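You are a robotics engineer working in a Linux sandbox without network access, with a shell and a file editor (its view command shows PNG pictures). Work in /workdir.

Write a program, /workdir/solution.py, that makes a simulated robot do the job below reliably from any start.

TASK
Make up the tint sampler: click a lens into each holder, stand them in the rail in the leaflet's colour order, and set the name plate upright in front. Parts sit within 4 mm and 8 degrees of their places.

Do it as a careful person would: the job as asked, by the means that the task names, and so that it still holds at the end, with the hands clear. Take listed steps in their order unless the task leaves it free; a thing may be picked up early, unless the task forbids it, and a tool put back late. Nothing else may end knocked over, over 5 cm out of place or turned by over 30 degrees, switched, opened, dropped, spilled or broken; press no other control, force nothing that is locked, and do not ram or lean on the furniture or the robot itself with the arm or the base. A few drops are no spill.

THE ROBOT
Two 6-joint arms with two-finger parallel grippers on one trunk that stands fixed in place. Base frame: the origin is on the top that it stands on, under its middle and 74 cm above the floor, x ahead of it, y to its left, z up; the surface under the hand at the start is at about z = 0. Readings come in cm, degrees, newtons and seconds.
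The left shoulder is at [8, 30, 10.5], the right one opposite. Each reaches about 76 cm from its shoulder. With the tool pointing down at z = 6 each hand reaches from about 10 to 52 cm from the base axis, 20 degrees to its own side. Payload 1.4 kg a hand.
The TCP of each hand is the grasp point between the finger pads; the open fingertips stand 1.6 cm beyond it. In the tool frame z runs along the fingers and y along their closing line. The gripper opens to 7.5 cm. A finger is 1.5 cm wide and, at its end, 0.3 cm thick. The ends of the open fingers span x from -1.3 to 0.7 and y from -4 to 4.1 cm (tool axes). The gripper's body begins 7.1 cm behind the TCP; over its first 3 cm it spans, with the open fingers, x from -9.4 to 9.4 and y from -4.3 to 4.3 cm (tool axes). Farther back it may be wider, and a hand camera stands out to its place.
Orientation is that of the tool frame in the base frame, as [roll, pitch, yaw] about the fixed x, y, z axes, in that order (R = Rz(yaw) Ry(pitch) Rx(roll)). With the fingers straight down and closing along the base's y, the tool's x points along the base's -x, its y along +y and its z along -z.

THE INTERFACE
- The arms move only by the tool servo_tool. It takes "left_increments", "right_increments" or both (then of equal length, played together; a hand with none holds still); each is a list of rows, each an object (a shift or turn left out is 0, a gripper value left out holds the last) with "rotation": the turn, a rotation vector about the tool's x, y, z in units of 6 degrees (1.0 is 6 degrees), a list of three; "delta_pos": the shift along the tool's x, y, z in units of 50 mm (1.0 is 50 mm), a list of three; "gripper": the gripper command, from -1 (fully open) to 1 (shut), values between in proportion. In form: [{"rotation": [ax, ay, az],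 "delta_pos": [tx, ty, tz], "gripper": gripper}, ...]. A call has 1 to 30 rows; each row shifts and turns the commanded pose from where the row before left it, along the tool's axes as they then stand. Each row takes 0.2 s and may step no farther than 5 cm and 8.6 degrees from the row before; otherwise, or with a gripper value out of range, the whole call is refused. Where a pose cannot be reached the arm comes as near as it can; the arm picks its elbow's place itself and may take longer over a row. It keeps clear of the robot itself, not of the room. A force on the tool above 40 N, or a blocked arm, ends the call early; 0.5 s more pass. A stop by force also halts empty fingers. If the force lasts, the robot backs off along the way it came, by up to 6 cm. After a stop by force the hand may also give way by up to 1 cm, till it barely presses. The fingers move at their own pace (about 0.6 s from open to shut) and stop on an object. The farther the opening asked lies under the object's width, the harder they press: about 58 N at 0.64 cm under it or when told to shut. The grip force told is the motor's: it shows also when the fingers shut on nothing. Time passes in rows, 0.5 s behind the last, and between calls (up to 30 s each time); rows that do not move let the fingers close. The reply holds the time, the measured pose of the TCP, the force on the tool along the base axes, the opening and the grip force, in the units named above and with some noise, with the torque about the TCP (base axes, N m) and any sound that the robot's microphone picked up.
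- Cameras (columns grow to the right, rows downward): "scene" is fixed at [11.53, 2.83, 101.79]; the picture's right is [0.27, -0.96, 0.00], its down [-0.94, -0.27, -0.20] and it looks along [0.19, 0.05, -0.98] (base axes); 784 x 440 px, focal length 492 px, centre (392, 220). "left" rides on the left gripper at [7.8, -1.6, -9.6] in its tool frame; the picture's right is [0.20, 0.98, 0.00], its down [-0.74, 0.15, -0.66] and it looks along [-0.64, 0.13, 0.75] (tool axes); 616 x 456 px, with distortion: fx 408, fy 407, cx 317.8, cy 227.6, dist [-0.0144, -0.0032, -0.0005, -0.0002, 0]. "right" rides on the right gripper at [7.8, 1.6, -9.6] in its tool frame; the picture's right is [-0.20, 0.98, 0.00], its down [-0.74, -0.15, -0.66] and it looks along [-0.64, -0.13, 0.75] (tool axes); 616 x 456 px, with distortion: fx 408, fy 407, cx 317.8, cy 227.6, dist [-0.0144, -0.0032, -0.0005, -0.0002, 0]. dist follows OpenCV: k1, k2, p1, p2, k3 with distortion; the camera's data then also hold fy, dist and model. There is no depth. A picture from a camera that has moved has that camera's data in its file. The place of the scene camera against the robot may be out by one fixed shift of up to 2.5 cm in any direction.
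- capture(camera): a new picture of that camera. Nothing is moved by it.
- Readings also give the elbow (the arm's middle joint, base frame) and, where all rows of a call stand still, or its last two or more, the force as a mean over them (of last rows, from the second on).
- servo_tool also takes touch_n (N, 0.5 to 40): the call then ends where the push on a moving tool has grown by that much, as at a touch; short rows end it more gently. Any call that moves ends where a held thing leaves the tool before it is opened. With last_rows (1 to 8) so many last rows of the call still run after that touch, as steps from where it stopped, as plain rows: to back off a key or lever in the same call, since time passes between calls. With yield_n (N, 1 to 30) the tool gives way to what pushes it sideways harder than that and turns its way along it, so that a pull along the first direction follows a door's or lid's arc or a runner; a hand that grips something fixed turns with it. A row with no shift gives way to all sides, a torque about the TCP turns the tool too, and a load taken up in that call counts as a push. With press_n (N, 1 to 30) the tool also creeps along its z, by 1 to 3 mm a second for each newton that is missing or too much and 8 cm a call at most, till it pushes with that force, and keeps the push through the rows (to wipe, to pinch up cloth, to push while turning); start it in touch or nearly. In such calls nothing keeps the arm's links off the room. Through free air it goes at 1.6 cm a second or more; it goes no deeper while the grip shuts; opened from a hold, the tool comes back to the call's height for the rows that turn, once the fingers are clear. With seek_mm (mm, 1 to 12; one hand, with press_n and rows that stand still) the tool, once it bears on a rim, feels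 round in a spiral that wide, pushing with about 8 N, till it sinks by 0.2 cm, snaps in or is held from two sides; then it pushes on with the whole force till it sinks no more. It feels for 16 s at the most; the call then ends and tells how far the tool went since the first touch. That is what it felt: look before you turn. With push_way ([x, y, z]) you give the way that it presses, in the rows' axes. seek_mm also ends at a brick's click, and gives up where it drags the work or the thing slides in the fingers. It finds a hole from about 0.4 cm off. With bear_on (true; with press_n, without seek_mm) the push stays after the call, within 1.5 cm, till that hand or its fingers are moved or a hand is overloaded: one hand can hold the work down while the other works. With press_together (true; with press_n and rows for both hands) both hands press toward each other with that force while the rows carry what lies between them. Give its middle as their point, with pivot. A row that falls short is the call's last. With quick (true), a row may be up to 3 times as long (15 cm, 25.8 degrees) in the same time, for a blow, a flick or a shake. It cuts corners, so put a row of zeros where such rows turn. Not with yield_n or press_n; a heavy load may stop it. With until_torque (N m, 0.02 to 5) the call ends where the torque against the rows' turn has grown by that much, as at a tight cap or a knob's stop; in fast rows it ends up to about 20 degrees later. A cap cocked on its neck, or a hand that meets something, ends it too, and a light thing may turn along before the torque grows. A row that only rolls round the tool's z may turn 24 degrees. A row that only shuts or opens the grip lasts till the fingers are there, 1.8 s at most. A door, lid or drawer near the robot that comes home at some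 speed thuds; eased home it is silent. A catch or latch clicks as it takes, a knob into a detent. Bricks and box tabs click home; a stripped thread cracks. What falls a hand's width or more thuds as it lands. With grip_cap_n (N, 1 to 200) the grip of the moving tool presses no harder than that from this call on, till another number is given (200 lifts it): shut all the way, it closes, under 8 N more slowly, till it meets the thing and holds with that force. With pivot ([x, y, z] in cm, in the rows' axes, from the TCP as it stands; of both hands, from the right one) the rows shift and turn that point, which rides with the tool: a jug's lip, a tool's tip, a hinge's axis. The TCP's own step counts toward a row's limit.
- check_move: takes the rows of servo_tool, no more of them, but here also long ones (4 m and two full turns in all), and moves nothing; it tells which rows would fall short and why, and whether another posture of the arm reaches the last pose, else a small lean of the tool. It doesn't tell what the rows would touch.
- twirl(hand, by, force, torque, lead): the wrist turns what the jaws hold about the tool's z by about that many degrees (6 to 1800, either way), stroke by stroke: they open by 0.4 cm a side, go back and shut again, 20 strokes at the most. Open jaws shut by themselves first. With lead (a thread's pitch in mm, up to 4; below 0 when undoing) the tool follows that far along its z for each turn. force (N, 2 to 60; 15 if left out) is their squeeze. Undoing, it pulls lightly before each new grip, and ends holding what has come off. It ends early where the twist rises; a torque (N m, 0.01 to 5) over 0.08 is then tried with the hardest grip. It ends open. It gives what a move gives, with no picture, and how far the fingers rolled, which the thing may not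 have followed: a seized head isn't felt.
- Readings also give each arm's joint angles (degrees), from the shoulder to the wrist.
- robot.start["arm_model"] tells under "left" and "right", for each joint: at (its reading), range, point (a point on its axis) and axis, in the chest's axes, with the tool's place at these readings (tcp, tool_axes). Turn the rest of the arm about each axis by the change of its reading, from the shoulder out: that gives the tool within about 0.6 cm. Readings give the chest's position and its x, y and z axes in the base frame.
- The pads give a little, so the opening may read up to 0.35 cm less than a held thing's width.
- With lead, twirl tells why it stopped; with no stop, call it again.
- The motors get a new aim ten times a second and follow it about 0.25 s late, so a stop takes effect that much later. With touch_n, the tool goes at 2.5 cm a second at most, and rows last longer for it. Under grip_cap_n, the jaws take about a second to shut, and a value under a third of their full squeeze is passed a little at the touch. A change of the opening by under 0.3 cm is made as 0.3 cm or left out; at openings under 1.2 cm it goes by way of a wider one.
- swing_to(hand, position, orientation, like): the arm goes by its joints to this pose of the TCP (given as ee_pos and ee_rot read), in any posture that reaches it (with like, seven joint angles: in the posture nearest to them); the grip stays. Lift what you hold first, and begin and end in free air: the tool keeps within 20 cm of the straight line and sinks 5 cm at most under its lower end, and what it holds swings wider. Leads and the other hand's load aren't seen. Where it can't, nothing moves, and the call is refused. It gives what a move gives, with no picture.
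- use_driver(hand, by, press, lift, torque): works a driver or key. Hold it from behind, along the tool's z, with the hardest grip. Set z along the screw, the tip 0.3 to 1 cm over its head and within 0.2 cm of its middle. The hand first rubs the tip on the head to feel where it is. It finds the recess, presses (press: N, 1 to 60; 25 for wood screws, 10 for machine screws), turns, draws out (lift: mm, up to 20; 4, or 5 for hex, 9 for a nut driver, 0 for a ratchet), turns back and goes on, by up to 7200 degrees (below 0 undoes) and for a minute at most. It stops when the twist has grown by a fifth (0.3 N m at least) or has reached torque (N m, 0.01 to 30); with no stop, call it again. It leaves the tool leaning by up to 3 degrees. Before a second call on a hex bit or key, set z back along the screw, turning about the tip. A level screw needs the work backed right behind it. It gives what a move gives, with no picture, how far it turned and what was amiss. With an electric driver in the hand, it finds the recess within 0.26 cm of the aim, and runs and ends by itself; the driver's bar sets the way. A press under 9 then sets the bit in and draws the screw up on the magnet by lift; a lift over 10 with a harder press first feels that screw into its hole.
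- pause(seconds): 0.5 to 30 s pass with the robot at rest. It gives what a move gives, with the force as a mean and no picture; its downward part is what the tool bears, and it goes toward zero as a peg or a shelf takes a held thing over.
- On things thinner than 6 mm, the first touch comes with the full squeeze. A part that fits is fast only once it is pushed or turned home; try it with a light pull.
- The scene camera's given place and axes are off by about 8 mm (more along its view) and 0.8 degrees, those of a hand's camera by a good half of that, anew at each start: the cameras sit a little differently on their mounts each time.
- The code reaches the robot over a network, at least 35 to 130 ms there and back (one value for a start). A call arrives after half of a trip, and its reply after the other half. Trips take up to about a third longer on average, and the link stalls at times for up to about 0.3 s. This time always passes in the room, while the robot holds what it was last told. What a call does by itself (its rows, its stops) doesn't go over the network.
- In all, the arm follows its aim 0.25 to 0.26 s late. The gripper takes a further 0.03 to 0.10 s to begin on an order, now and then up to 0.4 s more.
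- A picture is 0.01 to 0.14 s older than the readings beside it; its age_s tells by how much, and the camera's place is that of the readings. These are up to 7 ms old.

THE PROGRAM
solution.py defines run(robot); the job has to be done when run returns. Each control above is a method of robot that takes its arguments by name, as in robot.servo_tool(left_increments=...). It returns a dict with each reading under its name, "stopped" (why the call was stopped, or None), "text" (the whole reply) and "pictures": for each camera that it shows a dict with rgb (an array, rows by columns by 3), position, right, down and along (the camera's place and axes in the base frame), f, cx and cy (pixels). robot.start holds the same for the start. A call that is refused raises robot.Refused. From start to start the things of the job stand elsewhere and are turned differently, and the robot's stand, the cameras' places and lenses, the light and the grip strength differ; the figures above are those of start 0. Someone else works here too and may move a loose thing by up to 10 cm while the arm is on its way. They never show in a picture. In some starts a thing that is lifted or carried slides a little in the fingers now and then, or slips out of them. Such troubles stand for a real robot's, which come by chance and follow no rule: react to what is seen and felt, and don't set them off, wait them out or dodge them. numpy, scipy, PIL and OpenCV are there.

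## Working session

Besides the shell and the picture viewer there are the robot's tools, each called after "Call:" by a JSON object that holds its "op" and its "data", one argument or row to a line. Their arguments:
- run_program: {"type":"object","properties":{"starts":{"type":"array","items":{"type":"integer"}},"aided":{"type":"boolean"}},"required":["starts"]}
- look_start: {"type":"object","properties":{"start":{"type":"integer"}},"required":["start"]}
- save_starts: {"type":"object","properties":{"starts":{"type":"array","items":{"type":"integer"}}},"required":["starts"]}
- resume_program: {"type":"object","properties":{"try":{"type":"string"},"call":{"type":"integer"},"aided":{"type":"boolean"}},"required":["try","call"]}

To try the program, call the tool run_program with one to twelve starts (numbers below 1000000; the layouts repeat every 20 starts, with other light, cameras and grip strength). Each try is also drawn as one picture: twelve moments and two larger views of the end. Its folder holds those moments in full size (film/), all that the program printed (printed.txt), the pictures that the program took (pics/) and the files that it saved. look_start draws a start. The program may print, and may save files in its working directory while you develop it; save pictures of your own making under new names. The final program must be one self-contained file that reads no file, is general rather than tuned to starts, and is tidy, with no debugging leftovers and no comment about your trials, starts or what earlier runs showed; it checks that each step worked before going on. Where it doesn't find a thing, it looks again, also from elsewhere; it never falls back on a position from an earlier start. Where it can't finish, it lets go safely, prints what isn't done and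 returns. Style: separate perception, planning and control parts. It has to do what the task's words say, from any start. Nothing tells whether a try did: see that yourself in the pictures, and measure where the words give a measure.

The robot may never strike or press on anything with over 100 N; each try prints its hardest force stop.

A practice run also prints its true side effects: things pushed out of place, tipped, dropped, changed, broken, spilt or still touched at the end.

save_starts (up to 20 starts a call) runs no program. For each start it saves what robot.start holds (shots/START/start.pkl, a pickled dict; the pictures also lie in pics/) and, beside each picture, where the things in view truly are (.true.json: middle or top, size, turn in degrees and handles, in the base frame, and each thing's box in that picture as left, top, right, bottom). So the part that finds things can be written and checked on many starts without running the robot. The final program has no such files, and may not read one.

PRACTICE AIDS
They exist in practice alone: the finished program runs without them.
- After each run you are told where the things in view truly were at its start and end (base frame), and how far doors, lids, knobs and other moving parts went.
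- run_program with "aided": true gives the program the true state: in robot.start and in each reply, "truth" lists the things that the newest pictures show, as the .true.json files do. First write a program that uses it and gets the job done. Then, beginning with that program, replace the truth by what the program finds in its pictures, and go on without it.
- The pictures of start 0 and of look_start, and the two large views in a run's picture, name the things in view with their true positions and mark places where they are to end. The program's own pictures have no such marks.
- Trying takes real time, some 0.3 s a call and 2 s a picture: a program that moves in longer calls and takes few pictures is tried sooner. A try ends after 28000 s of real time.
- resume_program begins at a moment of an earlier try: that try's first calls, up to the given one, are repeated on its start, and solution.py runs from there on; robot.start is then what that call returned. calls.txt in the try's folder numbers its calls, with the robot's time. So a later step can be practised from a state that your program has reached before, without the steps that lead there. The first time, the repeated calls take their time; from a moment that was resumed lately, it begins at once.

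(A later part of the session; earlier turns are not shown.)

View /workdir/dev/ov0.png

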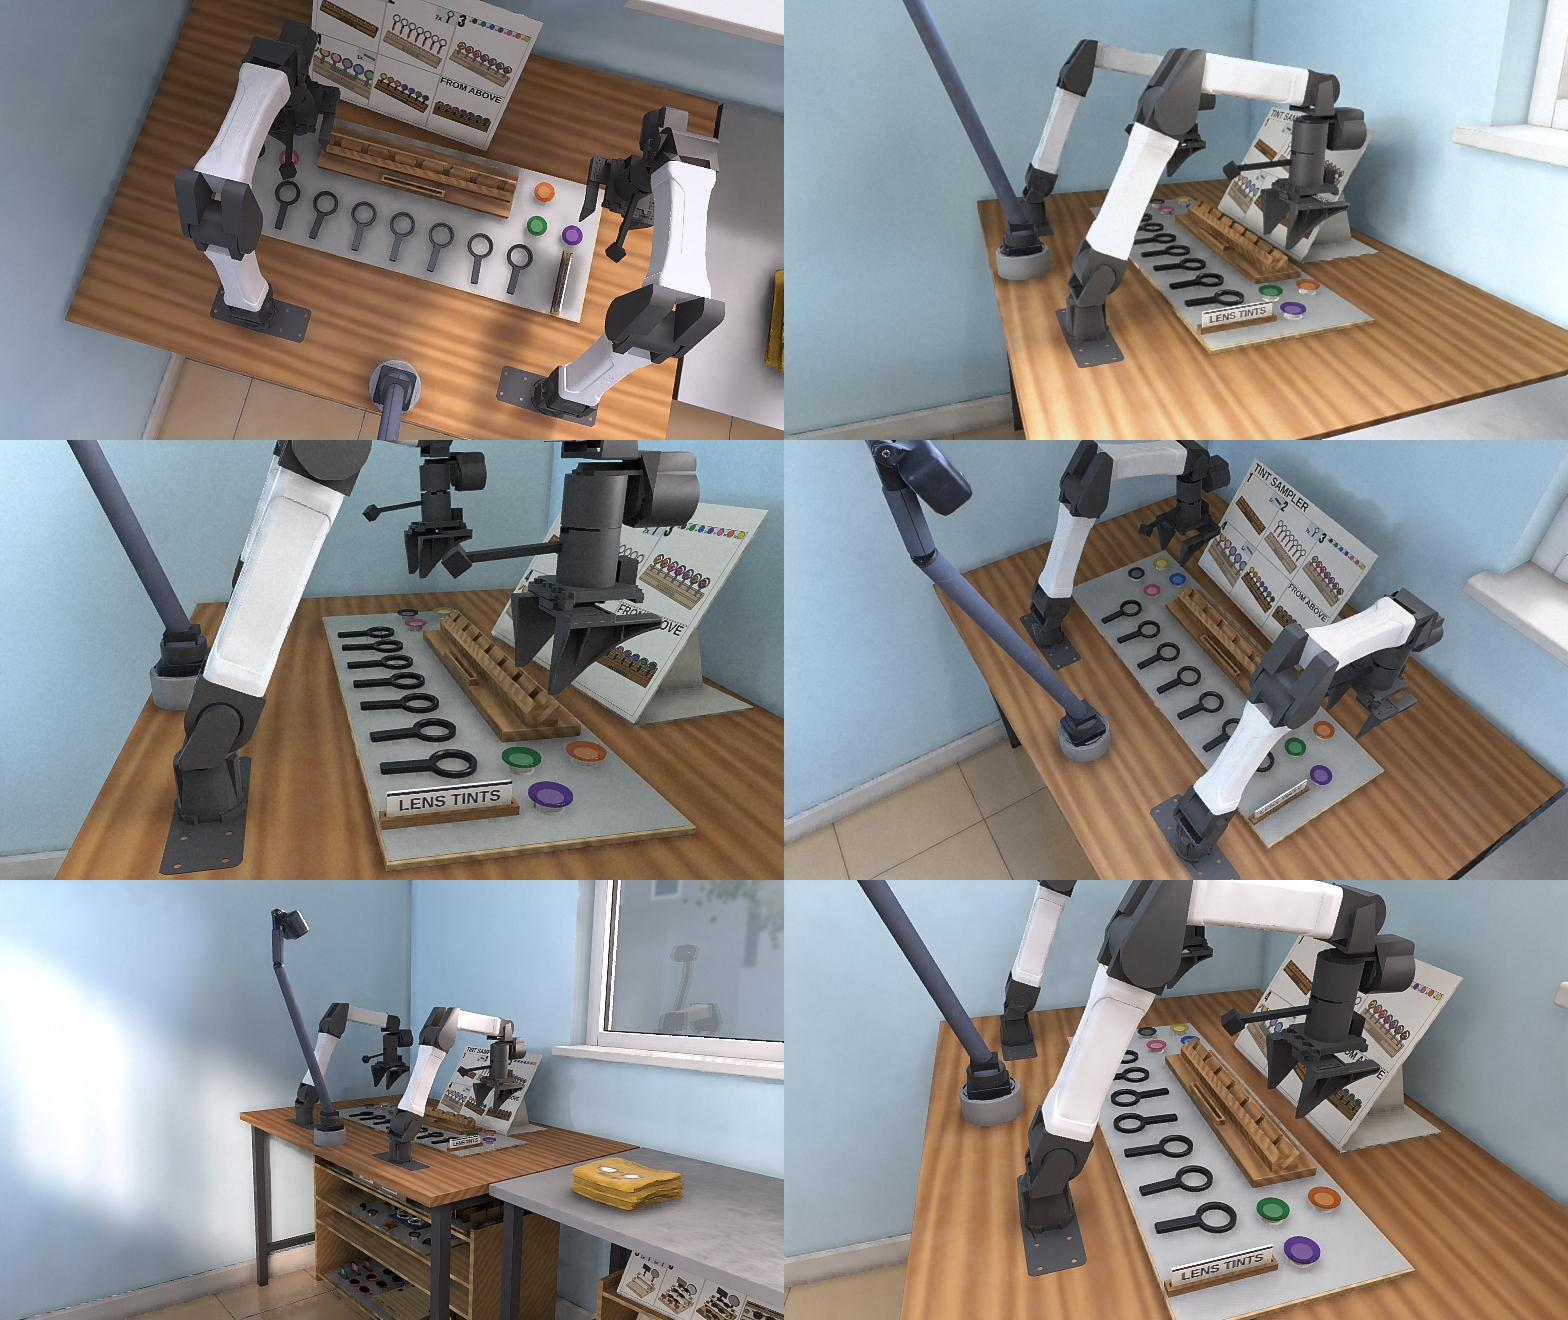

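View /workdir/dev/ov6.png

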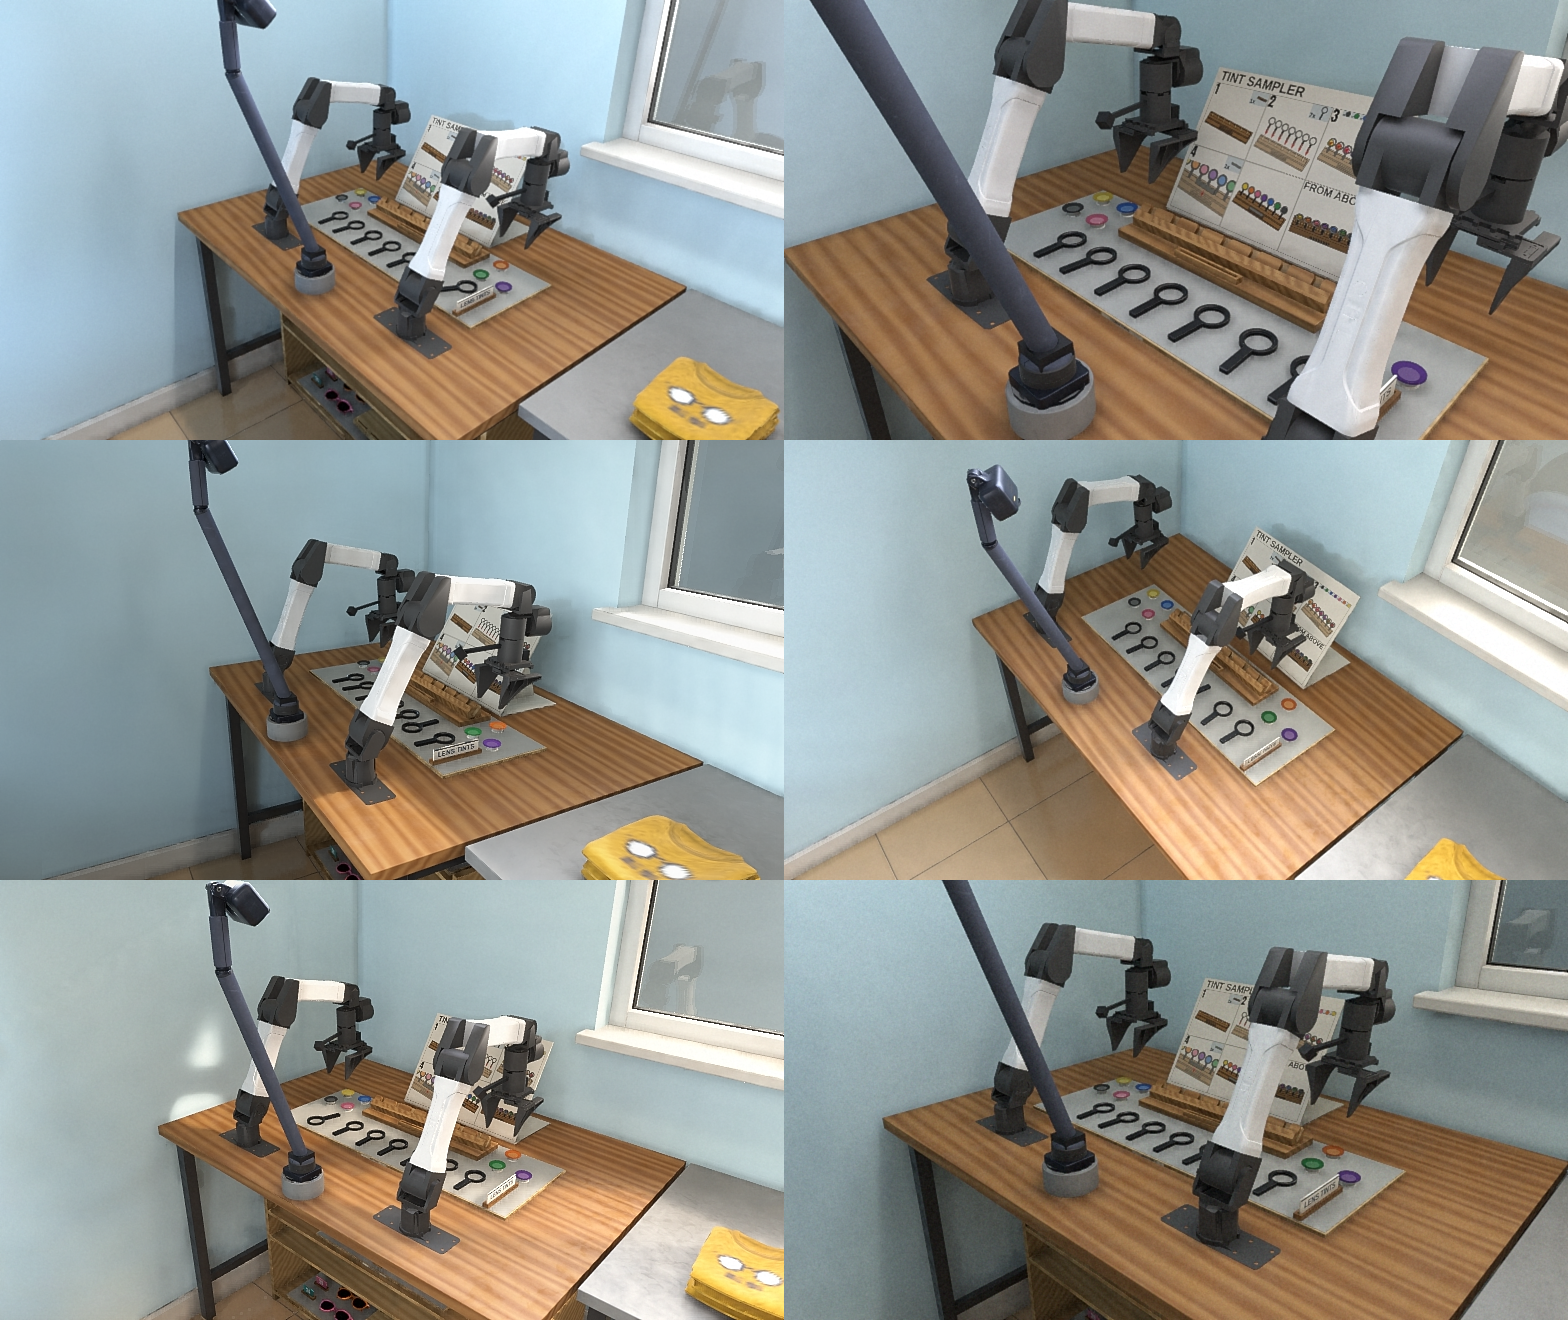

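View /workdir/dev/ov12.png

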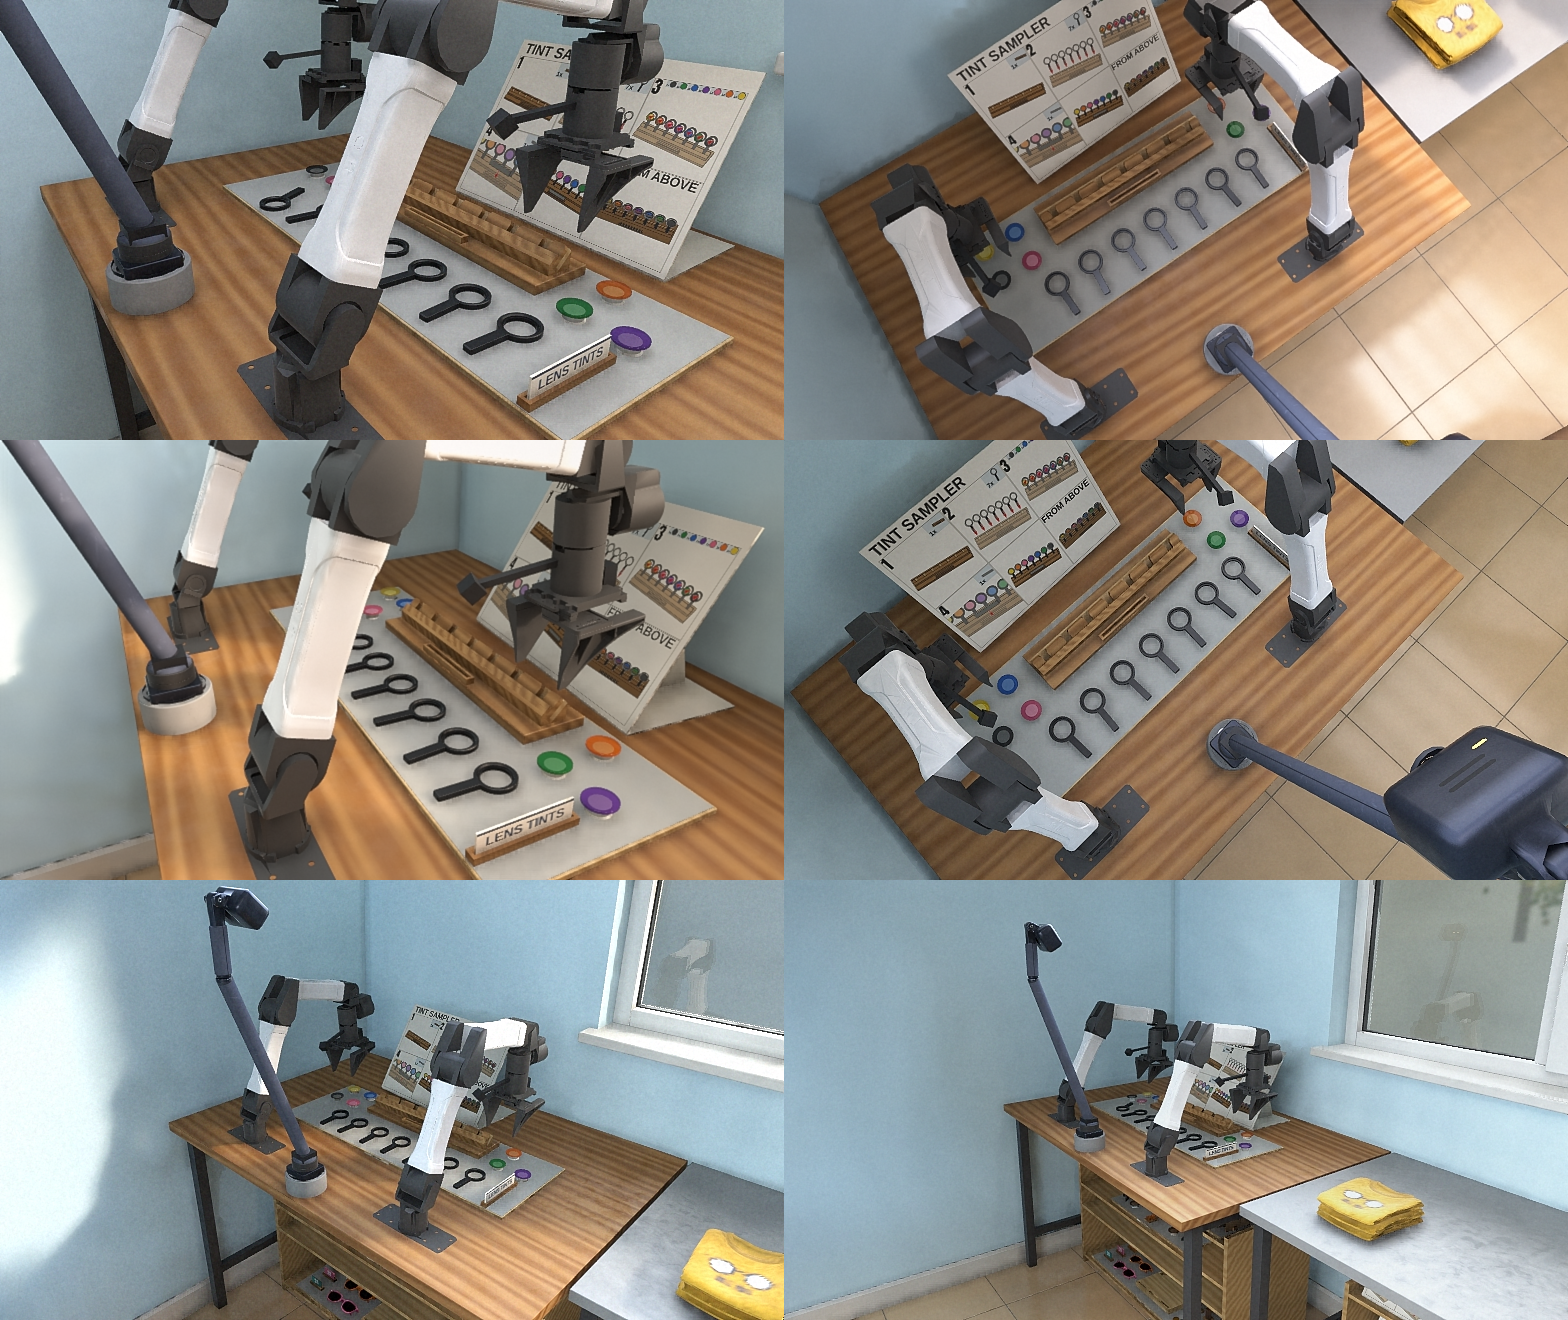

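```bash
cd /workdir; cat > dev/lib0.py <<'E'
import numpy as np, pickle, time
from scipy.spatial.transform import Rotation as Rot
def R_of(rpy): return Rot.from_euler('xyz',rpy,degrees=True).as_matrix()
def rpy_of(R): return [float(v) for v in Rot.from_matrix(R).as_euler('xyz',degrees=True)]
DOWN=np.diag([-1.,1,-1])
def tool(yaw=0,pitch=0,roll=0):
    # pitch>0 tips the fingers forward (+x)
    return Rot.from_euler('z',yaw,degrees=True).as_matrix()@Rot.from_euler('y',-pitch,degrees=True).as_matrix()@Rot.from_euler('x',roll,degrees=True).as_matrix()@DOWN
def brief(r,h):
    return ' '.join(f"{k}={r[h+'_'+k]}" for k in ['ee_pos','ee_rot','force','finger_gap','grasp_force','joint angles'])+f" t={r['clock']} stopped={r['stopped']}"
E
cat dev/lib0.py > solution.py; cat >> solution.py <<'E'
def run(robot):
    print(dir(robot))
    log=[]
    def look(h,p,R):
        try:
            r=robot.swing_to(hand=h,position=list(p),orientation=rpy_of(R))
            print(h,p,rpy_of(R),brief(r,h), list(r['pictures']))
            r=robot.capture(camera=h)
            log.append(r)
        except robot.Refused as e:
            print('refused',p,e)
    r=robot.servo_tool(right_increments=[{'delta_pos':[0,0,-0.5]}]*4)
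    print(r['text'],list(r.keys()),list(r['pictures']))
    r=robot.servo_tool(right_increments=[{'delta_pos':[0,0,0]}]*4)
    print(brief(r,'right'))
    r=robot.servo_tool(right_increments=[{'delta_pos':[0,0,0]}]*4)
    print(brief(r,'right'))
    look('right',(40,-5,25),tool(20,25))
    look('right',(45,0,20),tool(10,20))
    look('right',(45,5,22),tool(10,30))
    look('right',(38,7,15),tool(10,0))
    look('right',(40,7,15),tool(10,-35))
    look('right',(36,-10,15),tool(10,-35))
    look('right',(25,-10,10),tool(10,-35))
    look('right',(25,-27,12),tool(0,-35))
    look('right',(25,-27,22),tool(0,-35))
    r=robot.capture(camera='scene'); log.append(r)
    pickle.dump(log,open('log.pkl','wb'))
E
```

```text
(no output)
```

Call:
{"op": "run_program", "data": {
  "starts": [0],
  "aided": true
}}

```text
start 0: the program ran to its end; ended at 5 s after 13 calls; force stops 0; side effects: none; picture: runs/003_start0/film.png
truly, at the start (base frame, cm): black lens holder middle [28.7, 32.1, 1.3], turned -87.0 degrees; black lens holder middle [28.7, 24.0, 1.3], turned -94.0 degrees; black lens holder middle [28.7, 15.3, 1.3], turned -88.0 degrees; black lens holder middle [28.7, 7.0, 1.3], turned -90.0 degrees; black lens holder middle [28.7, -1.3, 1.3], turned -93.0 degrees; black lens holder middle [28.7, -10.0, 1.3], turned -86.0 degrees; black lens holder middle [28.7, -18.1, 1.3], turned -92.0 degrees; cream name plate middle [28.5, -27.5, 2.6], turned 0.0 degrees; yellow lens middle [46.0, 41.5, 2.3], turned -90.0 degrees; orange lens middle [46.0, -20.0, 2.3], turned -90.0 degrees; pink lens middle [38.5, 34.0, 2.3], turned -90.0 degrees; purple lens middle [38.5, -27.5, 2.3], turned -90.0 degrees; blue lens middle [46.0, 34.0, 2.3],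 turned -90.0 degrees; green lens middle [38.5, -20.0, 2.3], turned -90.0 degrees; grey lens middle [38.5, 41.5, 2.3], turned -90.0 degrees; oak sample stand middle [43.5, 7.0, 3.5], turned -90.0 degrees
truly, at the end (base frame, cm): black lens holder middle [28.7, 32.1, 1.3], turned -87.0 degrees; black lens holder middle [28.7, 24.0, 1.3], turned -94.0 degrees; black lens holder middle [28.7, 15.3, 1.3], turned -88.0 degrees; black lens holder middle [28.7, 7.0, 1.3], turned -90.0 degrees; black lens holder middle [28.7, -1.3, 1.3], turned -93.0 degrees; black lens holder middle [28.7, -10.0, 1.3], turned -86.0 degrees; black lens holder middle [28.7, -18.1, 1.3], turned -92.0 degrees; cream name plate middle [28.5, -27.5, 2.6], turned 0.0 degrees; yellow lens middle [46.0, 41.5, 2.3], turned -90.0 degrees; orange lens middle [46.0, -20.0, 2.3], turned -90.0 degrees; pink lens middle [38.5, 34.0, 2.3], turned -90.0 degrees; purple lens middle [38.5, -27.5, 2.3], turned -90.0 degrees; blue lens middle [46.0, 34.0, 2.3], turned -90.0 degrees; green lens middle [38.5, -20.0, 2.3], turned -90.0 degrees; grey lens middle [38.5, 41.5, 2.3], turned -90.0 degrees; oak sample stand middle [43.5, 7.0, 3.5], turned -90.0 degrees
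h__', '__init__', '__init_subclass__', '__le__', '__lt__', '__module__', '__ne__', '__new__', '__reduce__', '__reduce_ex__', '__repr__', '__setattr__', '__sizeof__', '__static_attributes__', '__str__', '__subclasshook__', '__weakref__', '_answer', '_n', 'start']
clock: 1.0
left_ee_pos: [39.72, 29.37, 11.63]
left_ee_rot: [-179.2, -0.3, -179.8]
left_force: [-0.7, -0.3, -0.2]
left_moment: [0.02, 0.01, -0.01]
left_finger_gap: 7.49
left_grasp_force: 0.1
left_joint angles: [0.6, 24.7, 0.0, 76.4, 79.1, 89.2, 0.7]
left_elbow: [19.02, 29.9, 34.51]
right_ee_pos: [39.99, -29.36, 15.21]
right_ee_rot: [179.4, 0.9, 179.8]
right_force: [-3.2, 0.0, -2.5]
right_moment: [0.0, -0.08, -0.01]
right_finger_gap: 7.49
right_grasp_force: 0.1
right_joint angles: [0.7, 25.3, 0.0, 67.2, 86.5, 89.4, 0.9]
right_elbow: [19.29, -29.8, 34.4]
right hand out of reach, approached as far as the arm can: row 2 (row 2: joint 4 at its end (1 is at the shoulder); short by 2.4 cm and 0.0 degrees)
right joints allow a turn about the tool's z of: [120.0, -120.0]
chest position: [-0.0, -0.02, 10.49]
chest axes: [[1.0, 0.0, 0.0], [0.0, 1.0, 0.0], [0.0, 0.0, 1.0]] ['stopped', 'text', 'clock', 'left_ee_pos', 'left_ee_rot', 'left_force', 'left_moment', 'left_finger_gap', 'left_grasp_force', 'left_joint angles', 'left_elbow', 'right_ee_pos', 'right_ee_rot', 'right_force', 'right_moment', 'right_finger_gap', 'right_grasp_force', 'right_joint angles', 'right_elbow', 'right hand out of reach, approached as far as the arm can', "right joints allow a turn about the tool's z of", 'chest position', 'chest axes', 'truth', 'pictures'] []
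ee_pos=[40.03, -29.38, 15.26] ee_rot=[179.3, 1.1, 179.8] force=[-4.6, -0.1, -2.5] finger_gap=7.49 grasp_force=0.1 joint angles=[0.7, 25.3, 0.0, 67.0, 86.6, 89.4, 0.9] t=2.4 stopped=None
ee_pos=[40.04, -29.38, 15.26] ee_rot=[179.3, 1.1, 179.8] force=[-4.1, 0.8, -1.4] finger_gap=7.49 grasp_force=0.0 joint angles=[0.7, 25.3, 0.0, 67.0, 86.6, 89.4, 0.9] t=3.8 stopped=None
refused (40, -5, 25) it found no way there; nothing moved
refused (45, 0, 20) it found no way there; nothing moved
refused (45, 5, 22) it found no way there; nothing moved
refused (38, 7, 15) it found no way there; nothing moved
refused (40, 7, 15) it found no way there; nothing moved
refused (36, -10, 15) it found no way there; nothing moved
refused (25, -10, 10) it found no way there; nothing moved
refused (25, -27, 12) it found no way there; nothing moved
refused (25, -27, 22) it found no way there; nothing moved
```

```bash
cd /workdir; cat >> dev/lib0.py <<'E'
class Kin:
    def __init__(s,start,h):
        m=start['arm_model'][h]
        idx=[0,1,3,4,5,6]
        s.at=np.array(m['at'])[idx]; s.rng=np.array(m['range'])[idx]
        s.pt=np.array(m['point'])[idx]+np.array(start['chest position']); s.ax=np.array(m['axis'])[idx]
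        s.ax/=np.linalg.norm(s.ax,axis=1)[:,None]
        s.tcp=np.array(m['tcp'])+np.array(start['chest position']); s.R0=Rot.from_matrix(np.array(m['tool_axes']).T).as_matrix()
    def fk(s,q,jac=False):
        R=np.eye(3); t=np.zeros(3); A=[];P=[]
        for i in range(6):
            a=R@s.ax[i]; p=R@s.pt[i]+t; A.append(a); P.append(p)
            Ri=Rot.from_rotvec(a*np.radians(q[i]-s.at[i])).as_matrix()
            R=Ri@R; t=Ri@(t-p)+p
        x=R@s.tcp+t
        if jac:
            A=np.array(A);P=np.array(P)
            return x,R@s.R0,np.vstack([np.cross(A,x-P).T,A.T]),P
        return x,R@s.R0
    def ik(s,p,R,q0=None):
        q=np.array(s.at if q0 is None else q0,float)
        for it in range(60):
            x,Rc,J,_=s.fk(q,True)
            e=np.r_[p-x,20*Rot.from_matrix(R@Rc.T).as_rotvec()]
            if np.abs(e).max()<1e-3: break
            J[3:]*=20
            dq=np.degrees(np.linalg.solve(J.T@J+0.5*np.eye(6),J.T@e))
            q+=dq*min(1,25/np.abs(dq).max())
        m=np.minimum(q-s.rng[:,0],s.rng[:,1]-q)
        return q,(m.min() if np.abs(e).max()<0.05 else -99)
E
cat > dev/t1.py <<'E'
from lib0 import *
np.set_printoptions(precision=1,suppress=True,linewidth=200)
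st=pickle.load(open('../shots/0/start.pkl','rb'))
k=Kin(st,'right')
print(k.fk([0.7,25.3,67.0,86.6,89.4,0.9])[0], rpy_of(k.fk([0.7,25.3,67.0,86.6,89.4,0.9])[1]))
for p,R in [((40,-5,25),tool(20,25)),((45,0,20),tool(10,20)),((38,7,15),tool(10,0)),((25,-10,10),tool(10,-35))]:
    print(p,k.ik(np.array(p),R))
for pitch in [-30,-15,0,15,30,45,60,75,90]:
    print('pitch',pitch)
    for z in [2,6,10,15,20,25]:
        print('  z',z,[ (x,int(k.ik(np.array([x,-30,z]),tool(0,pitch))[1])) for x in range(16,72,4)])
E
cd dev; python3 t1.py; cat ../runs/003_start0/calls.txt | cut -c1-250; ls ../runs/003_start0
```

```text
[ 40.1 -29.4  15.3] [179.38508955515917, 1.091112349032853, 179.80508467214418]
(40, -5, 25) (array([37.6, 36. , 25.9, 94.2, 97.3, 16. ]), np.float64(-6.167782420725402))
(45, 0, 20) (array([ 38.4,  62.6,  -8.3, 105.6,  99.4,  26.8]), -99)
(38, 7, 15) (array([ 46.1,  67.6,  -1.6, 112.4,  89.9,  36.3]), -99)
(25, -10, 10) (array([34.9, 37.4, 75.7, 99.3, 76. , 20.8]), np.float64(-11.257079187620135))
pitch -30
  z 2 [(16, 20), (20, 18), (24, 15), (28, 11), (32, 5), (36, -1), (40, -10), (44, -99), (48, -99), (52, -99), (56, -99), (60, -99), (64, -99), (68, -99)]
  z 6 [(16, 10), (20, 9), (24, 6), (28, 3), (32, -1), (36, -8), (40, -19), (44, -99), (48, -99), (52, -99), (56, -99), (60, -99), (64, -99), (68, -99)]
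  z 10 [(16, 0), (20, 0), (24, -1), (28, -5), (32, -9), (36, -16), (40, -30), (44, -99), (48, -99), (52, -99), (56, -99), (60, -99), (64, -99), (68, -99)]
  z 15 [(16, -10), (20, -11), (24, -12), (28, -15), (32, -20), (36, -29), (40, -99), (44, -99), (48, -99), (52, -99), (56, -99), (60, -99), (64, -99), (68, -99)]
  z 20 [(16, -22), (20, -22), (24, -24), (28, -27), (32, -33), (36, -99), (40, -99), (44, -99), (48, -99), (52, -99), (56, -99), (60, -99), (64, -99), (68, -99)]
  z 25 [(16, -33), (20, -34), (24, -36), (28, -41), (32, -99), (36, -99), (40, -99), (44, -99), (48, -99), (52, -99), (56, -99), (60, -99), (64, -99), (68, -99)]
pitch -15
  z 2 [(16, 26), (20, 27), (24, 26), (28, 24), (32, 20), (36, 16), (40, 10), (44, 1), (48, -99), (52, -99), (56, -99), (60, -99), (64, -99), (68, -99)]
  z 6 [(16, 15), (20, 17), (24, 16), (28, 15), (32, 12), (36, 8), (40, 2), (44, -7), (48, -99), (52, -99), (56, -99), (60, -99), (64, -99), (68, -99)]
  z 10 [(16, 5), (20, 7), (24, 7), (28, 6), (32, 3), (36, 0), (40, -6), (44, -20), (48, -99), (52, -99), (56, -99), (60, -99), (64, -99), (68, -99)]
  z 15 [(16, -5), (20, -3), (24, -3), (28, -4), (32, -7), (36, -12), (40, -20), (44, -99), (48, -99), (52, -99), (56, -99), (60, -99), (64, -99), (68, -99)]
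  z 20 [(16, -16), (20, -15), (24, -15), (28, -16), (32, -20), (36, -26), (40, -99), (44, -99), (48, -99), (52, -99), (56, -99), (60, -99), (64, -99), (68, -99)]
  z 25 [(16, -27), (20, -27), (24, -27), (28, -30), (32, -36), (36, -99), (40, -99), (44, -99), (48, -99), (52, -99), (56, -99), (60, -99), (64, -99), (68, -99)]
pitch 0
  z 2 [(16, 26), (20, 33), (24, 37), (28, 37), (32, 35), (36, 33), (40, 29), (44, 24), (48, 17), (52, 4), (56, -99), (60, -99), (64, -99), (68, -99)]
  z 6 [(16, 20), (20, 24), (24, 26), (28, 27), (32, 26), (36, 24), (40, 21), (44, 16), (48, 8), (52, -99), (56, -99), (60, -99), (64, -99), (68, -99)]
  z 10 [(16, 10), (20, 14), (24, 17), (28, 18), (32, 17), (36, 15), (40, 12), (44, 7), (48, -2), (52, -99), (56, -99), (60, -99), (64, -99), (68, -99)]
  z 15 [(16, 0), (20, 3), (24, 5), (28, 6), (32, 6), (36, 4), (40, 0), (44, -6), (48, -99), (52, -99), (56, -99), (60, -99), (64, -99), (68, -99)]
  z 20 [(16, -10), (20, -7), (24, -5), (28, -4), (32, -5), (36, -8), (40, -13), (44, -99), (48, -99), (52, -99), (56, -99), (60, -99), (64, -99), (68, -99)]
  z 25 [(16, -20), (20, -18), (24, -17), (28, -17), (32, -19), (36, -25), (40, -99), (44, -99), (48, -99), (52, -99), (56, -99), (60, -99), (64, -99), (68, -99)]
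pitch 15
  z 2 [(16, 19), (20, 23), (24, 29), (28, 36), (32, 44), (36, 51), (40, 49), (44, 46), (48, 42), (52, 36), (56, 27), (60, -99), (64, -99), (68, -99)]
  z 6 [(16, 22), (20, 30), (24, 36), (28, 39), (32, 41), (36, 41), (40, 40), (44, 37), (48, 33), (52, 27), (56, 17), (60, -99), (64, -99), (68, -99)]
  z 10 [(16, 14), (20, 21), (24, 26), (28, 30), (32, 32), (36, 32), (40, 31), (44, 29), (48, 25), (52, 18), (56, -99), (60, -99), (64, -99), (68, -99)]
  z 15 [(16, 5), (20, 11), (24, 15), (28, 19), (32, 20), (36, 21), (40, 20), (44, 17), (48, 12), (52, 1), (56, -99), (60, -99), (64, -99), (68, -99)]
  z 20 [(16, -3), (20, 1), (24, 5), (28, 8), (32, 9), (36, 9), (40, 7), (44, 4), (48, -5), (52, -99), (56, -99), (60, -99), (64, -99), (68, -99)]
  z 25 [(16, -12), (20, -8), (24, -5), (28, -3), (32, -2), (36, -3), (40, -7), (44, -22), (48, -99), (52, -99), (56, -99), (60, -99), (64, -99), (68, -99)]
pitch 30
  z 2 [(16, 13), (20, 14), (24, 18), (28, 23), (32, 30), (36, 37), (40, 46), (44, 55), (48, 66), (52, 62), (56, 57), (60, 50), (64, 39), (68, -99)]
  z 6 [(16, 21), (20, 24), (24, 26), (28, 31), (32, 37), (36, 44), (40, 52), (44, 59), (48, 57), (52, 54), (56, 49), (60, 42), (64, 25), (68, -99)]
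  z 10 [(16, 18), (20, 27), (24, 35), (28, 40), (32, 45), (36, 49), (40, 50), (44, 50), (48, 48), (52, 45), (56, 40), (60, 32), (64, -99), (68, -99)]
  z 15 [(16, 11), (20, 19), (24, 25), (28, 31), (32, 35), (36, 37), (40, 39), (44, 38), (48, 37), (52, 33), (56, 28), (60, 9), (64, -99), (68, -99)]
  z 20 [(16, 3), (20, 10), (24, 16), (28, 21), (32, 24), (36, 26), (40, 27), (44, 27), (48, 25), (52, 20), (56, 8), (60, -99), (64, -99), (68, -99)]
  z 25 [(16, -3), (20, 1), (24, 6), (28, 10), (32, 13), (36, 15), (40, 15), (44, 14), (48, 10), (52, -99), (56, -99), (60, -99), (64, -99), (68, -99)]
pitch 45
  z 2 [(16, -9), (20, 7), (24, 7), (28, 10), (32, 15), (36, 22), (40, 30), (44, 39), (48, 48), (52, 58), (56, 69), (60, 80), (64, 74), (68, 57)]
  z 6 [(16, 0), (20, 12), (24, 16), (28, 19), (32, 23), (36, 29), (40, 36), (44, 44), (48, 53), (52, 63), (56, 74), (60, 72), (64, 66), (68, 50)]
  z 10 [(16, 7), (20, 18), (24, 26), (28, 28), (32, 31), (36, 36), (40, 43), (44, 51), (48, 59), (52, 69), (56, 68), (60, 64), (64, 58), (68, 39)]
  z 15 [(16, 16), (20, 24), (24, 33), (28, 40), (32, 43), (36, 47), (40, 53), (44, 60), (48, 60), (52, 59), (56, 57), (60, 53), (64, 46), (68, -99)]
  z 20 [(16, 11), (20, 19), (24, 27), (28, 34), (32, 40), (36, 44), (40, 47), (44, 49), (48, 49), (52, 48), (56, 45), (60, 40), (64, 20), (68, -99)]
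  z 25 [(16, 5), (20, 12), (24, 19), (28, 25), (32, 30), (36, 33), (40, 36), (44, 37), (48, 37), (52, 35), (56, 31), (60, 18), (64, -99), (68, -99)]
pitch 60
  z 2 [(16, -37), (20, -26), (24, -4), (28, -2), (32, 1), (36, 7), (40, 15), (44, 24), (48, 33), (52, 42), (56, 53), (60, 64), (64, 71), (68, 72)]
  z 6 [(16, -23), (20, -12), (24, 3), (28, 6), (32, 9), (36, 14), (40, 20), (44, 28), (48, 37), (52, 46), (56, 56), (60, 67), (64, 79), (68, 76)]
  z 10 [(16, -12), (20, -2), (24, 9), (28, 15), (32, 17), (36, 21), (40, 27), (44, 34), (48, 42), (52, 51), (56, 61), (60, 71), (64, 84), (68, 74)]
  z 15 [(16, 0), (20, 7), (24, 17), (28, 27), (32, 29), (36, 32), (40, 37), (44, 43), (48, 50), (52, 59), (56, 68), (60, 79), (64, 78), (68, 65)]
  z 20 [(16, 9), (20, 16), (24, 23), (28, 32), (32, 41), (36, 44), (40, 48), (44, 54), (48, 61), (52, 69), (56, 73), (60, 71), (64, 67), (68, 51)]
  z 25 [(16, 15), (20, 24), (24, 30), (28, 38), (32, 46), (36, 52), (40, 57), (44, 60), (48, 62), (52, 62), (56, 61), (60, 59), (64, 54), (68, 24)]
pitch 75
  z 2 [(16, -63), (20, -63), (24, -56), (28, -20), (32, -13), (36, -5), (40, 3), (44, 12), (48, 22), (52, 26), (56, 31), (60, 36), (64, 42), (68, 48)]
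  z 6 [(16, -47), (20, -42), (24, -30), (28, -4), (32, -5), (36, 0), (40, 7), (44, 15), (48, 24), (52, 33), (56, 41), (60, 44), (64, 49), (68, 55)]
  z 10 [(16, -33), (20, -26), (24, -14), (28, 3), (32, 3), (36, 7), (40, 12), (44, 19), (48, 28), (52, 36), (56, 46), (60, 53), (64, 57), (68, 62)]
  z 15 [(16, -18), (20, -11), (24, -1), (28, 11), (32, 15), (36, 17), (40, 21), (44, 27), (48, 34), (52, 43), (56, 52), (60, 62), (64, 67), (68, 71)]
  z 20 [(16, -6), (20, 0), (24, 7), (28, 18), (32, 26), (36, 28), (40, 32), (44, 37), (48, 43), (52, 51), (56, 59), (60, 69), (64, 78), (68, 79)]
  z 25 [(16, 4), (20, 9), (24, 16), (28, 24), (32, 33), (36, 40), (40, 43), (44, 48), (48, 54), (52, 61), (56, 69), (60, 79), (64, 82), (68, 68)]
pitch 90
  z 2 [(16, -83), (20, -91), (24, -101), (28, -31), (32, -118), (36, -67), (40, -40), (44, -25), (48, -15), (52, -7), (56, 0), (60, 7), (64, 13), (68, 20)]
  z 6 [(16, -70), (20, -73), (24, -75), (28, -71), (32, -99), (36, -30), (40, -16), (44, -8), (48, -2), (52, 3), (56, 9), (60, 14), (64, 20), (68, 26)]
  z 10 [(16, -55), (20, -54), (24, -48), (28, -29), (32, -10), (36, -6), (40, 0), (44, 9), (48, 12), (52, 15), (56, 19), (60, 23), (64, 28), (68, 33)]
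  z 15 [(16, -38), (20, -34), (24, -25), (28, -8), (32, 0), (36, 2), (40, 7), (44, 14), (48, 22), (52, 30), (56, 31), (60, 34), (64, 38), (68, 42)]
  z 20 [(16, -23), (20, -18), (24, -9), (28, 2), (32, 12), (36, 13), (40, 17), (44, 22), (48, 29), (52, 37), (56, 44), (60, 46), (64, 48), (68, 52)]
  z 25 [(16, -11), (20, -6), (24, 1), (28, 11), (32, 22), (36, 25), (40, 28), (44, 32), (48, 38), (52, 45), (56, 53), (60, 57), (64, 59), (68, 62)]
1 1.0 s servo_tool
2 2.4 s servo_tool
3 3.8 s servo_tool
4 4.7 s capture
calls.txt
film
film.png
log.pkl
pics
printed.txt
solution.py
```

```bash
cd /workdir; cat >> dev/lib0.py <<'E'
def rows_between(p0,R0,p1,R1,step=2.0,turn=6.0,grip=None):
    rv=Rot.from_matrix(R0.T@R1).as_rotvec()
    n=int(max(1,np.ceil(np.linalg.norm(p1-p0)/step),np.ceil(np.degrees(np.linalg.norm(rv))/turn)))
    rows=[];R=R0
    for i in range(n):
        row={'delta_pos':[float(v) for v in R.T@(p1-p0)/n/5],'rotation':[float(v) for v in np.degrees(rv)/n/6]}
        if grip is not None: row['gripper']=grip
        rows.append(row); R=R@Rot.from_rotvec(rv/n).as_matrix()
    return rows
class Arm0:
    def __init__(s,robot,h):
        s.robot=robot;s.h=h;s.k=Kin(robot.start,h);s.r=robot.start
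        s.p=np.array(s.r[h+'_ee_pos']);s.R=R_of(s.r[h+'_ee_rot'])
    def go(s,p,R,hold=2,step=2.0,**kw):
        p=np.array(p,float)
        q,m=s.k.ik(p,R)
        if m<2: print('unreachable',p,q,m); return False
        rows=rows_between(s.p,s.R,p,R,step)+[{}]*hold
        for i in range(0,len(rows),30):
            s.r=s.robot.servo_tool(**{s.h+'_increments':rows[i:i+30]},**kw)
        s.p,s.R=p,R
        e=np.array(s.r[s.h+'_ee_pos'])-p; er=Rot.from_matrix(R_of(s.r[s.h+'_ee_rot'])@R.T).as_rotvec(degrees=True)
        print(s.h,p,'err',e.round(2),er.round(1),'q',s.r[s.h+'_joint angles'],'F',s.r[s.h+'_force'],s.r['stopped'],s.r['clock'])
        return True
E
cat dev/lib0.py > solution.py; cat >> solution.py <<'E'
def run(robot):
    log=[]
    a=Arm0(robot,'right'); b=Arm0(robot,'left')
    def look(a,p,R):
        if a.go(p,R):
            log.append(robot.capture(camera=a.h))
    for i in range(10):
        a.go(a.p+[0,0.1,0],a.R)
    for i in range(10):
        a.go(a.p+[0,0,0.1],a.R)
    look(a,(36,-22,20),tool(20,25))
    look(a,(42,-8,20),tool(20,35))
    look(a,(48,-3,20),tool(15,45))
    look(a,(44,-10,14),tool(20,20))
    look(a,(36,-10,12),tool(20,0))
    look(a,(25,-15,10),tool(10,-10))
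    look(a,(22,-22,10),tool(0,-10))
    look(a,(24,-27,10),tool(0,-10))
    look(a,(24,-37,10),tool(60,0))
    look(b,(42,20,18),tool(-20,25))
    look(b,(48,12,20),tool(-15,45))
    look(b,(38,10,13),tool(-25,10))
    look(b,(35,8,12),tool(-25,10))
    look(b,(36,8,8),tool(-15,0))
    r=robot.capture(camera='scene'); log.append(r)
    pickle.dump(log,open('log.pkl','wb'))
E
```

```text
(no output)
```

Call:
{"op": "run_program", "data": {
  "starts": [0],
  "aided": true
}}

```text
start 0: the program ran to its end; ended at 55 s after 49 calls; force stops 0; side effects: none; picture: runs/004_start0/film.png
truly, at the start (base frame, cm): black lens holder middle [28.7, 32.1, 1.3], turned -87.0 degrees; black lens holder middle [28.7, 24.0, 1.3], turned -94.0 degrees; black lens holder middle [28.7, 15.3, 1.3], turned -88.0 degrees; black lens holder middle [28.7, 7.0, 1.3], turned -90.0 degrees; black lens holder middle [28.7, -1.3, 1.3], turned -93.0 degrees; black lens holder middle [28.7, -10.0, 1.3], turned -86.0 degrees; black lens holder middle [28.7, -18.1, 1.3], turned -92.0 degrees; cream name plate middle [28.5, -27.5, 2.6], turned 0.0 degrees; yellow lens middle [46.0, 41.5, 2.3], turned -90.0 degrees; orange lens middle [46.0, -20.0, 2.3], turned -90.0 degrees; pink lens middle [38.5, 34.0, 2.3], turned -90.0 degrees; purple lens middle [38.5, -27.5, 2.3], turned -90.0 degrees; blue lens middle [46.0, 34.0, 2.3], turned -90.0 degrees; green lens middle [38.5, -20.0, 2.3], turned -90.0 degrees; grey lens middle [38.5, 41.5, 2.3], turned -90.0 degrees; oak sample stand middle [43.5, 7.0, 3.5], turned -90.0 degrees
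truly, at the end (base frame, cm): black lens holder middle [28.7, 32.1, 1.3], turned -87.0 degrees; black lens holder middle [28.7, 15.3, 1.3], turned -88.0 degrees; black lens holder middle [28.7, 7.0, 1.3], turned -90.0 degrees; black lens holder middle [28.7, -1.3, 1.3], turned -93.0 degrees; black lens holder middle [28.7, -10.0, 1.3], turned -86.0 degrees; black lens holder middle [28.7, -18.1, 1.3], turned -92.0 degrees; cream name plate middle [28.5, -27.5, 2.6], turned 0.0 degrees; yellow lens middle [46.0, 41.5, 2.3], turned -90.0 degrees; orange lens middle [46.0, -20.0, 2.3], turned -90.0 degrees; pink lens middle [38.5, 34.0, 2.3], turned -90.0 degrees; purple lens middle [38.5, -27.5, 2.3], turned -90.0 degrees; blue lens middle [46.0, 34.0, 2.3], turned -90.0 degrees; green lens middle [38.5, -20.0, 2.3], turned -90.0 degrees; grey lens middle [38.5, 41.5, 2.3], turned -90.0 degrees; lens sample board middle [36.0, 7.0, 1.1], turned -90.0 degrees; oak sample stand middle [43.5, 7.0, 3.5], turned -90.0 degrees
82.4, 89.3, 1.8] F [-2.4, 0.0, -1.7] None 19.3
right [ 39.82 -28.4   13.16] err [-0.15 -0.25 -0.32] [0.  0.2 0.2] q [1.7, 25.4, 0.0, 72.8, 82.6, 89.3, 1.8] F [-2.3, -0.3, -2.5] None 20.5
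right [ 39.82 -28.4   13.26] err [-0.03 -0.25 -0.18] [-0.  -0.1  0.2] q [1.7, 25.4, 0.0, 72.2, 82.9, 89.3, 1.8] F [-2.0, 0.1, -0.6] None 21.7
right [ 39.82 -28.4   13.36] err [-0.13 -0.24 -0.21] [0.  0.1 0.2] q [1.7, 25.4, 0.0, 72.1, 83.2, 89.3, 1.8] F [-1.8, -1.1, -2.1] None 22.9
right [ 39.82 -28.4   13.46] err [-0.14 -0.23 -0.26] [0.  0.1 0.3] q [1.8, 25.4, 0.0, 71.9, 83.4, 89.3, 1.8] F [-2.5, -0.7, -2.0] None 24.1
right [ 36. -22.  20.] err [ 0.17 -0.3  -0.11] [-0.5  0.8 -1.4] q [14.0, -2.0, 0.0, 90.2, 67.8, 88.2, -4.3] F [2.4, 0.8, 2.6] None 26.3
right [42. -8. 20.] err [-0.65 -0.64 -0.18] [-0.4  1.   0.3] q [32.8, 11.3, 0.0, 78.9, 56.4, 96.9, 10.4] F [-1.2, -2.1, -1.1] None 29.0
right [48. -3. 20.] err [-0.71 -0.66 -0.06] [-0.6  1.2  0.5] q [36.0, 21.3, 0.0, 70.0, 46.9, 104.2, 14.9] F [-3.7, -3.1, -3.1] None 30.9
right [ 44. -10.  14.] err [-0.22  0.13  0.27] [ 0.1 -0.7 -0.3] q [28.5, 26.0, 0.0, 68.4, 65.1, 93.3, 8.2] F [-3.9, -1.8, -1.5] None 33.2
right [ 36. -10.  12.] err [ 0.28 -0.17  0.62] [ 0.6 -1.7  0.3] q [32.0, 28.8, 0.0, 67.8, 81.7, 90.4, 11.7] F [-1.3, -1.5, -0.2] None 35.3
right [ 25. -15.  10.] err [ 0.14 -0.08 -0.23] [-1.1  0.7  0.9] q [32.2, 12.2, 0.0, 100.1, 78.2, 87.0, 21.1] F [2.0, 1.5, 1.1] None 37.8
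right [ 22. -22.  10.] err [ 0.09  0.26 -0.01] [-0.5  0.5 -0.1] q [19.7, -1.5, 0.0, 114.6, 77.0, 86.9, 19.6] F [1.9, 0.6, 0.2] None 39.7
right [ 24. -27.  10.] err [-0.39  0.25 -0.06] [ 0.3  0.2 -0.3] q [7.3, -1.2, 0.0, 114.2, 77.0, 88.4, 7.3] F [-2.1, 0.5, -1.1] None 41.4
right [ 24. -37.  10.] err [0.11 0.   0.11] [-0.8  0.7 -0.2] q [-8.2, -13.8, 0.0, 122.3, 72.1, 90.8, -68.1] F [2.8, 0.8, 1.3] None 44.7
left [42. 20. 18.] err [ 0.02  0.3  -0.09] [0.8 1.  1. ] q [15.0, 10.9, 0.0, 80.9, 64.5, 88.8, -3.8] F [1.4, -0.4, 1.6] None 47.0
left [48. 12. 20.] err [-0.05  0.19  0.43] [-0.2  0.2 -0.7] q [24.6, 10.9, 0.0, 83.3, 41.4, 96.1, 6.4] F [1.8, -0.5, 2.2] None 49.3
left [38. 10. 13.] err [0.03 0.59 0.12] [ 0.4 -0.7  0.2] q [31.3, 23.0, 0.0, 74.4, 72.1, 91.9, 6.4] F [-3.1, 1.6, -1.4] None 51.8
left [35.  8. 12.] err [ 0.15  0.14 -0.37] [ 0.7  1.1 -0.3] q [36.4, 22.1, 0.0, 79.2, 70.2, 91.9, 11.0] F [2.8, -2.0, 0.5] None 53.3
left [36.  8.  8.] err [-0.2   0.27  0.01] [ 0.3 -0.7 -1. ] q [34.2, 31.2, 0.0, 74.9, 73.6, 90.6, 18.3] F [-3.9, 1.3, 0.0] None 55.0
```

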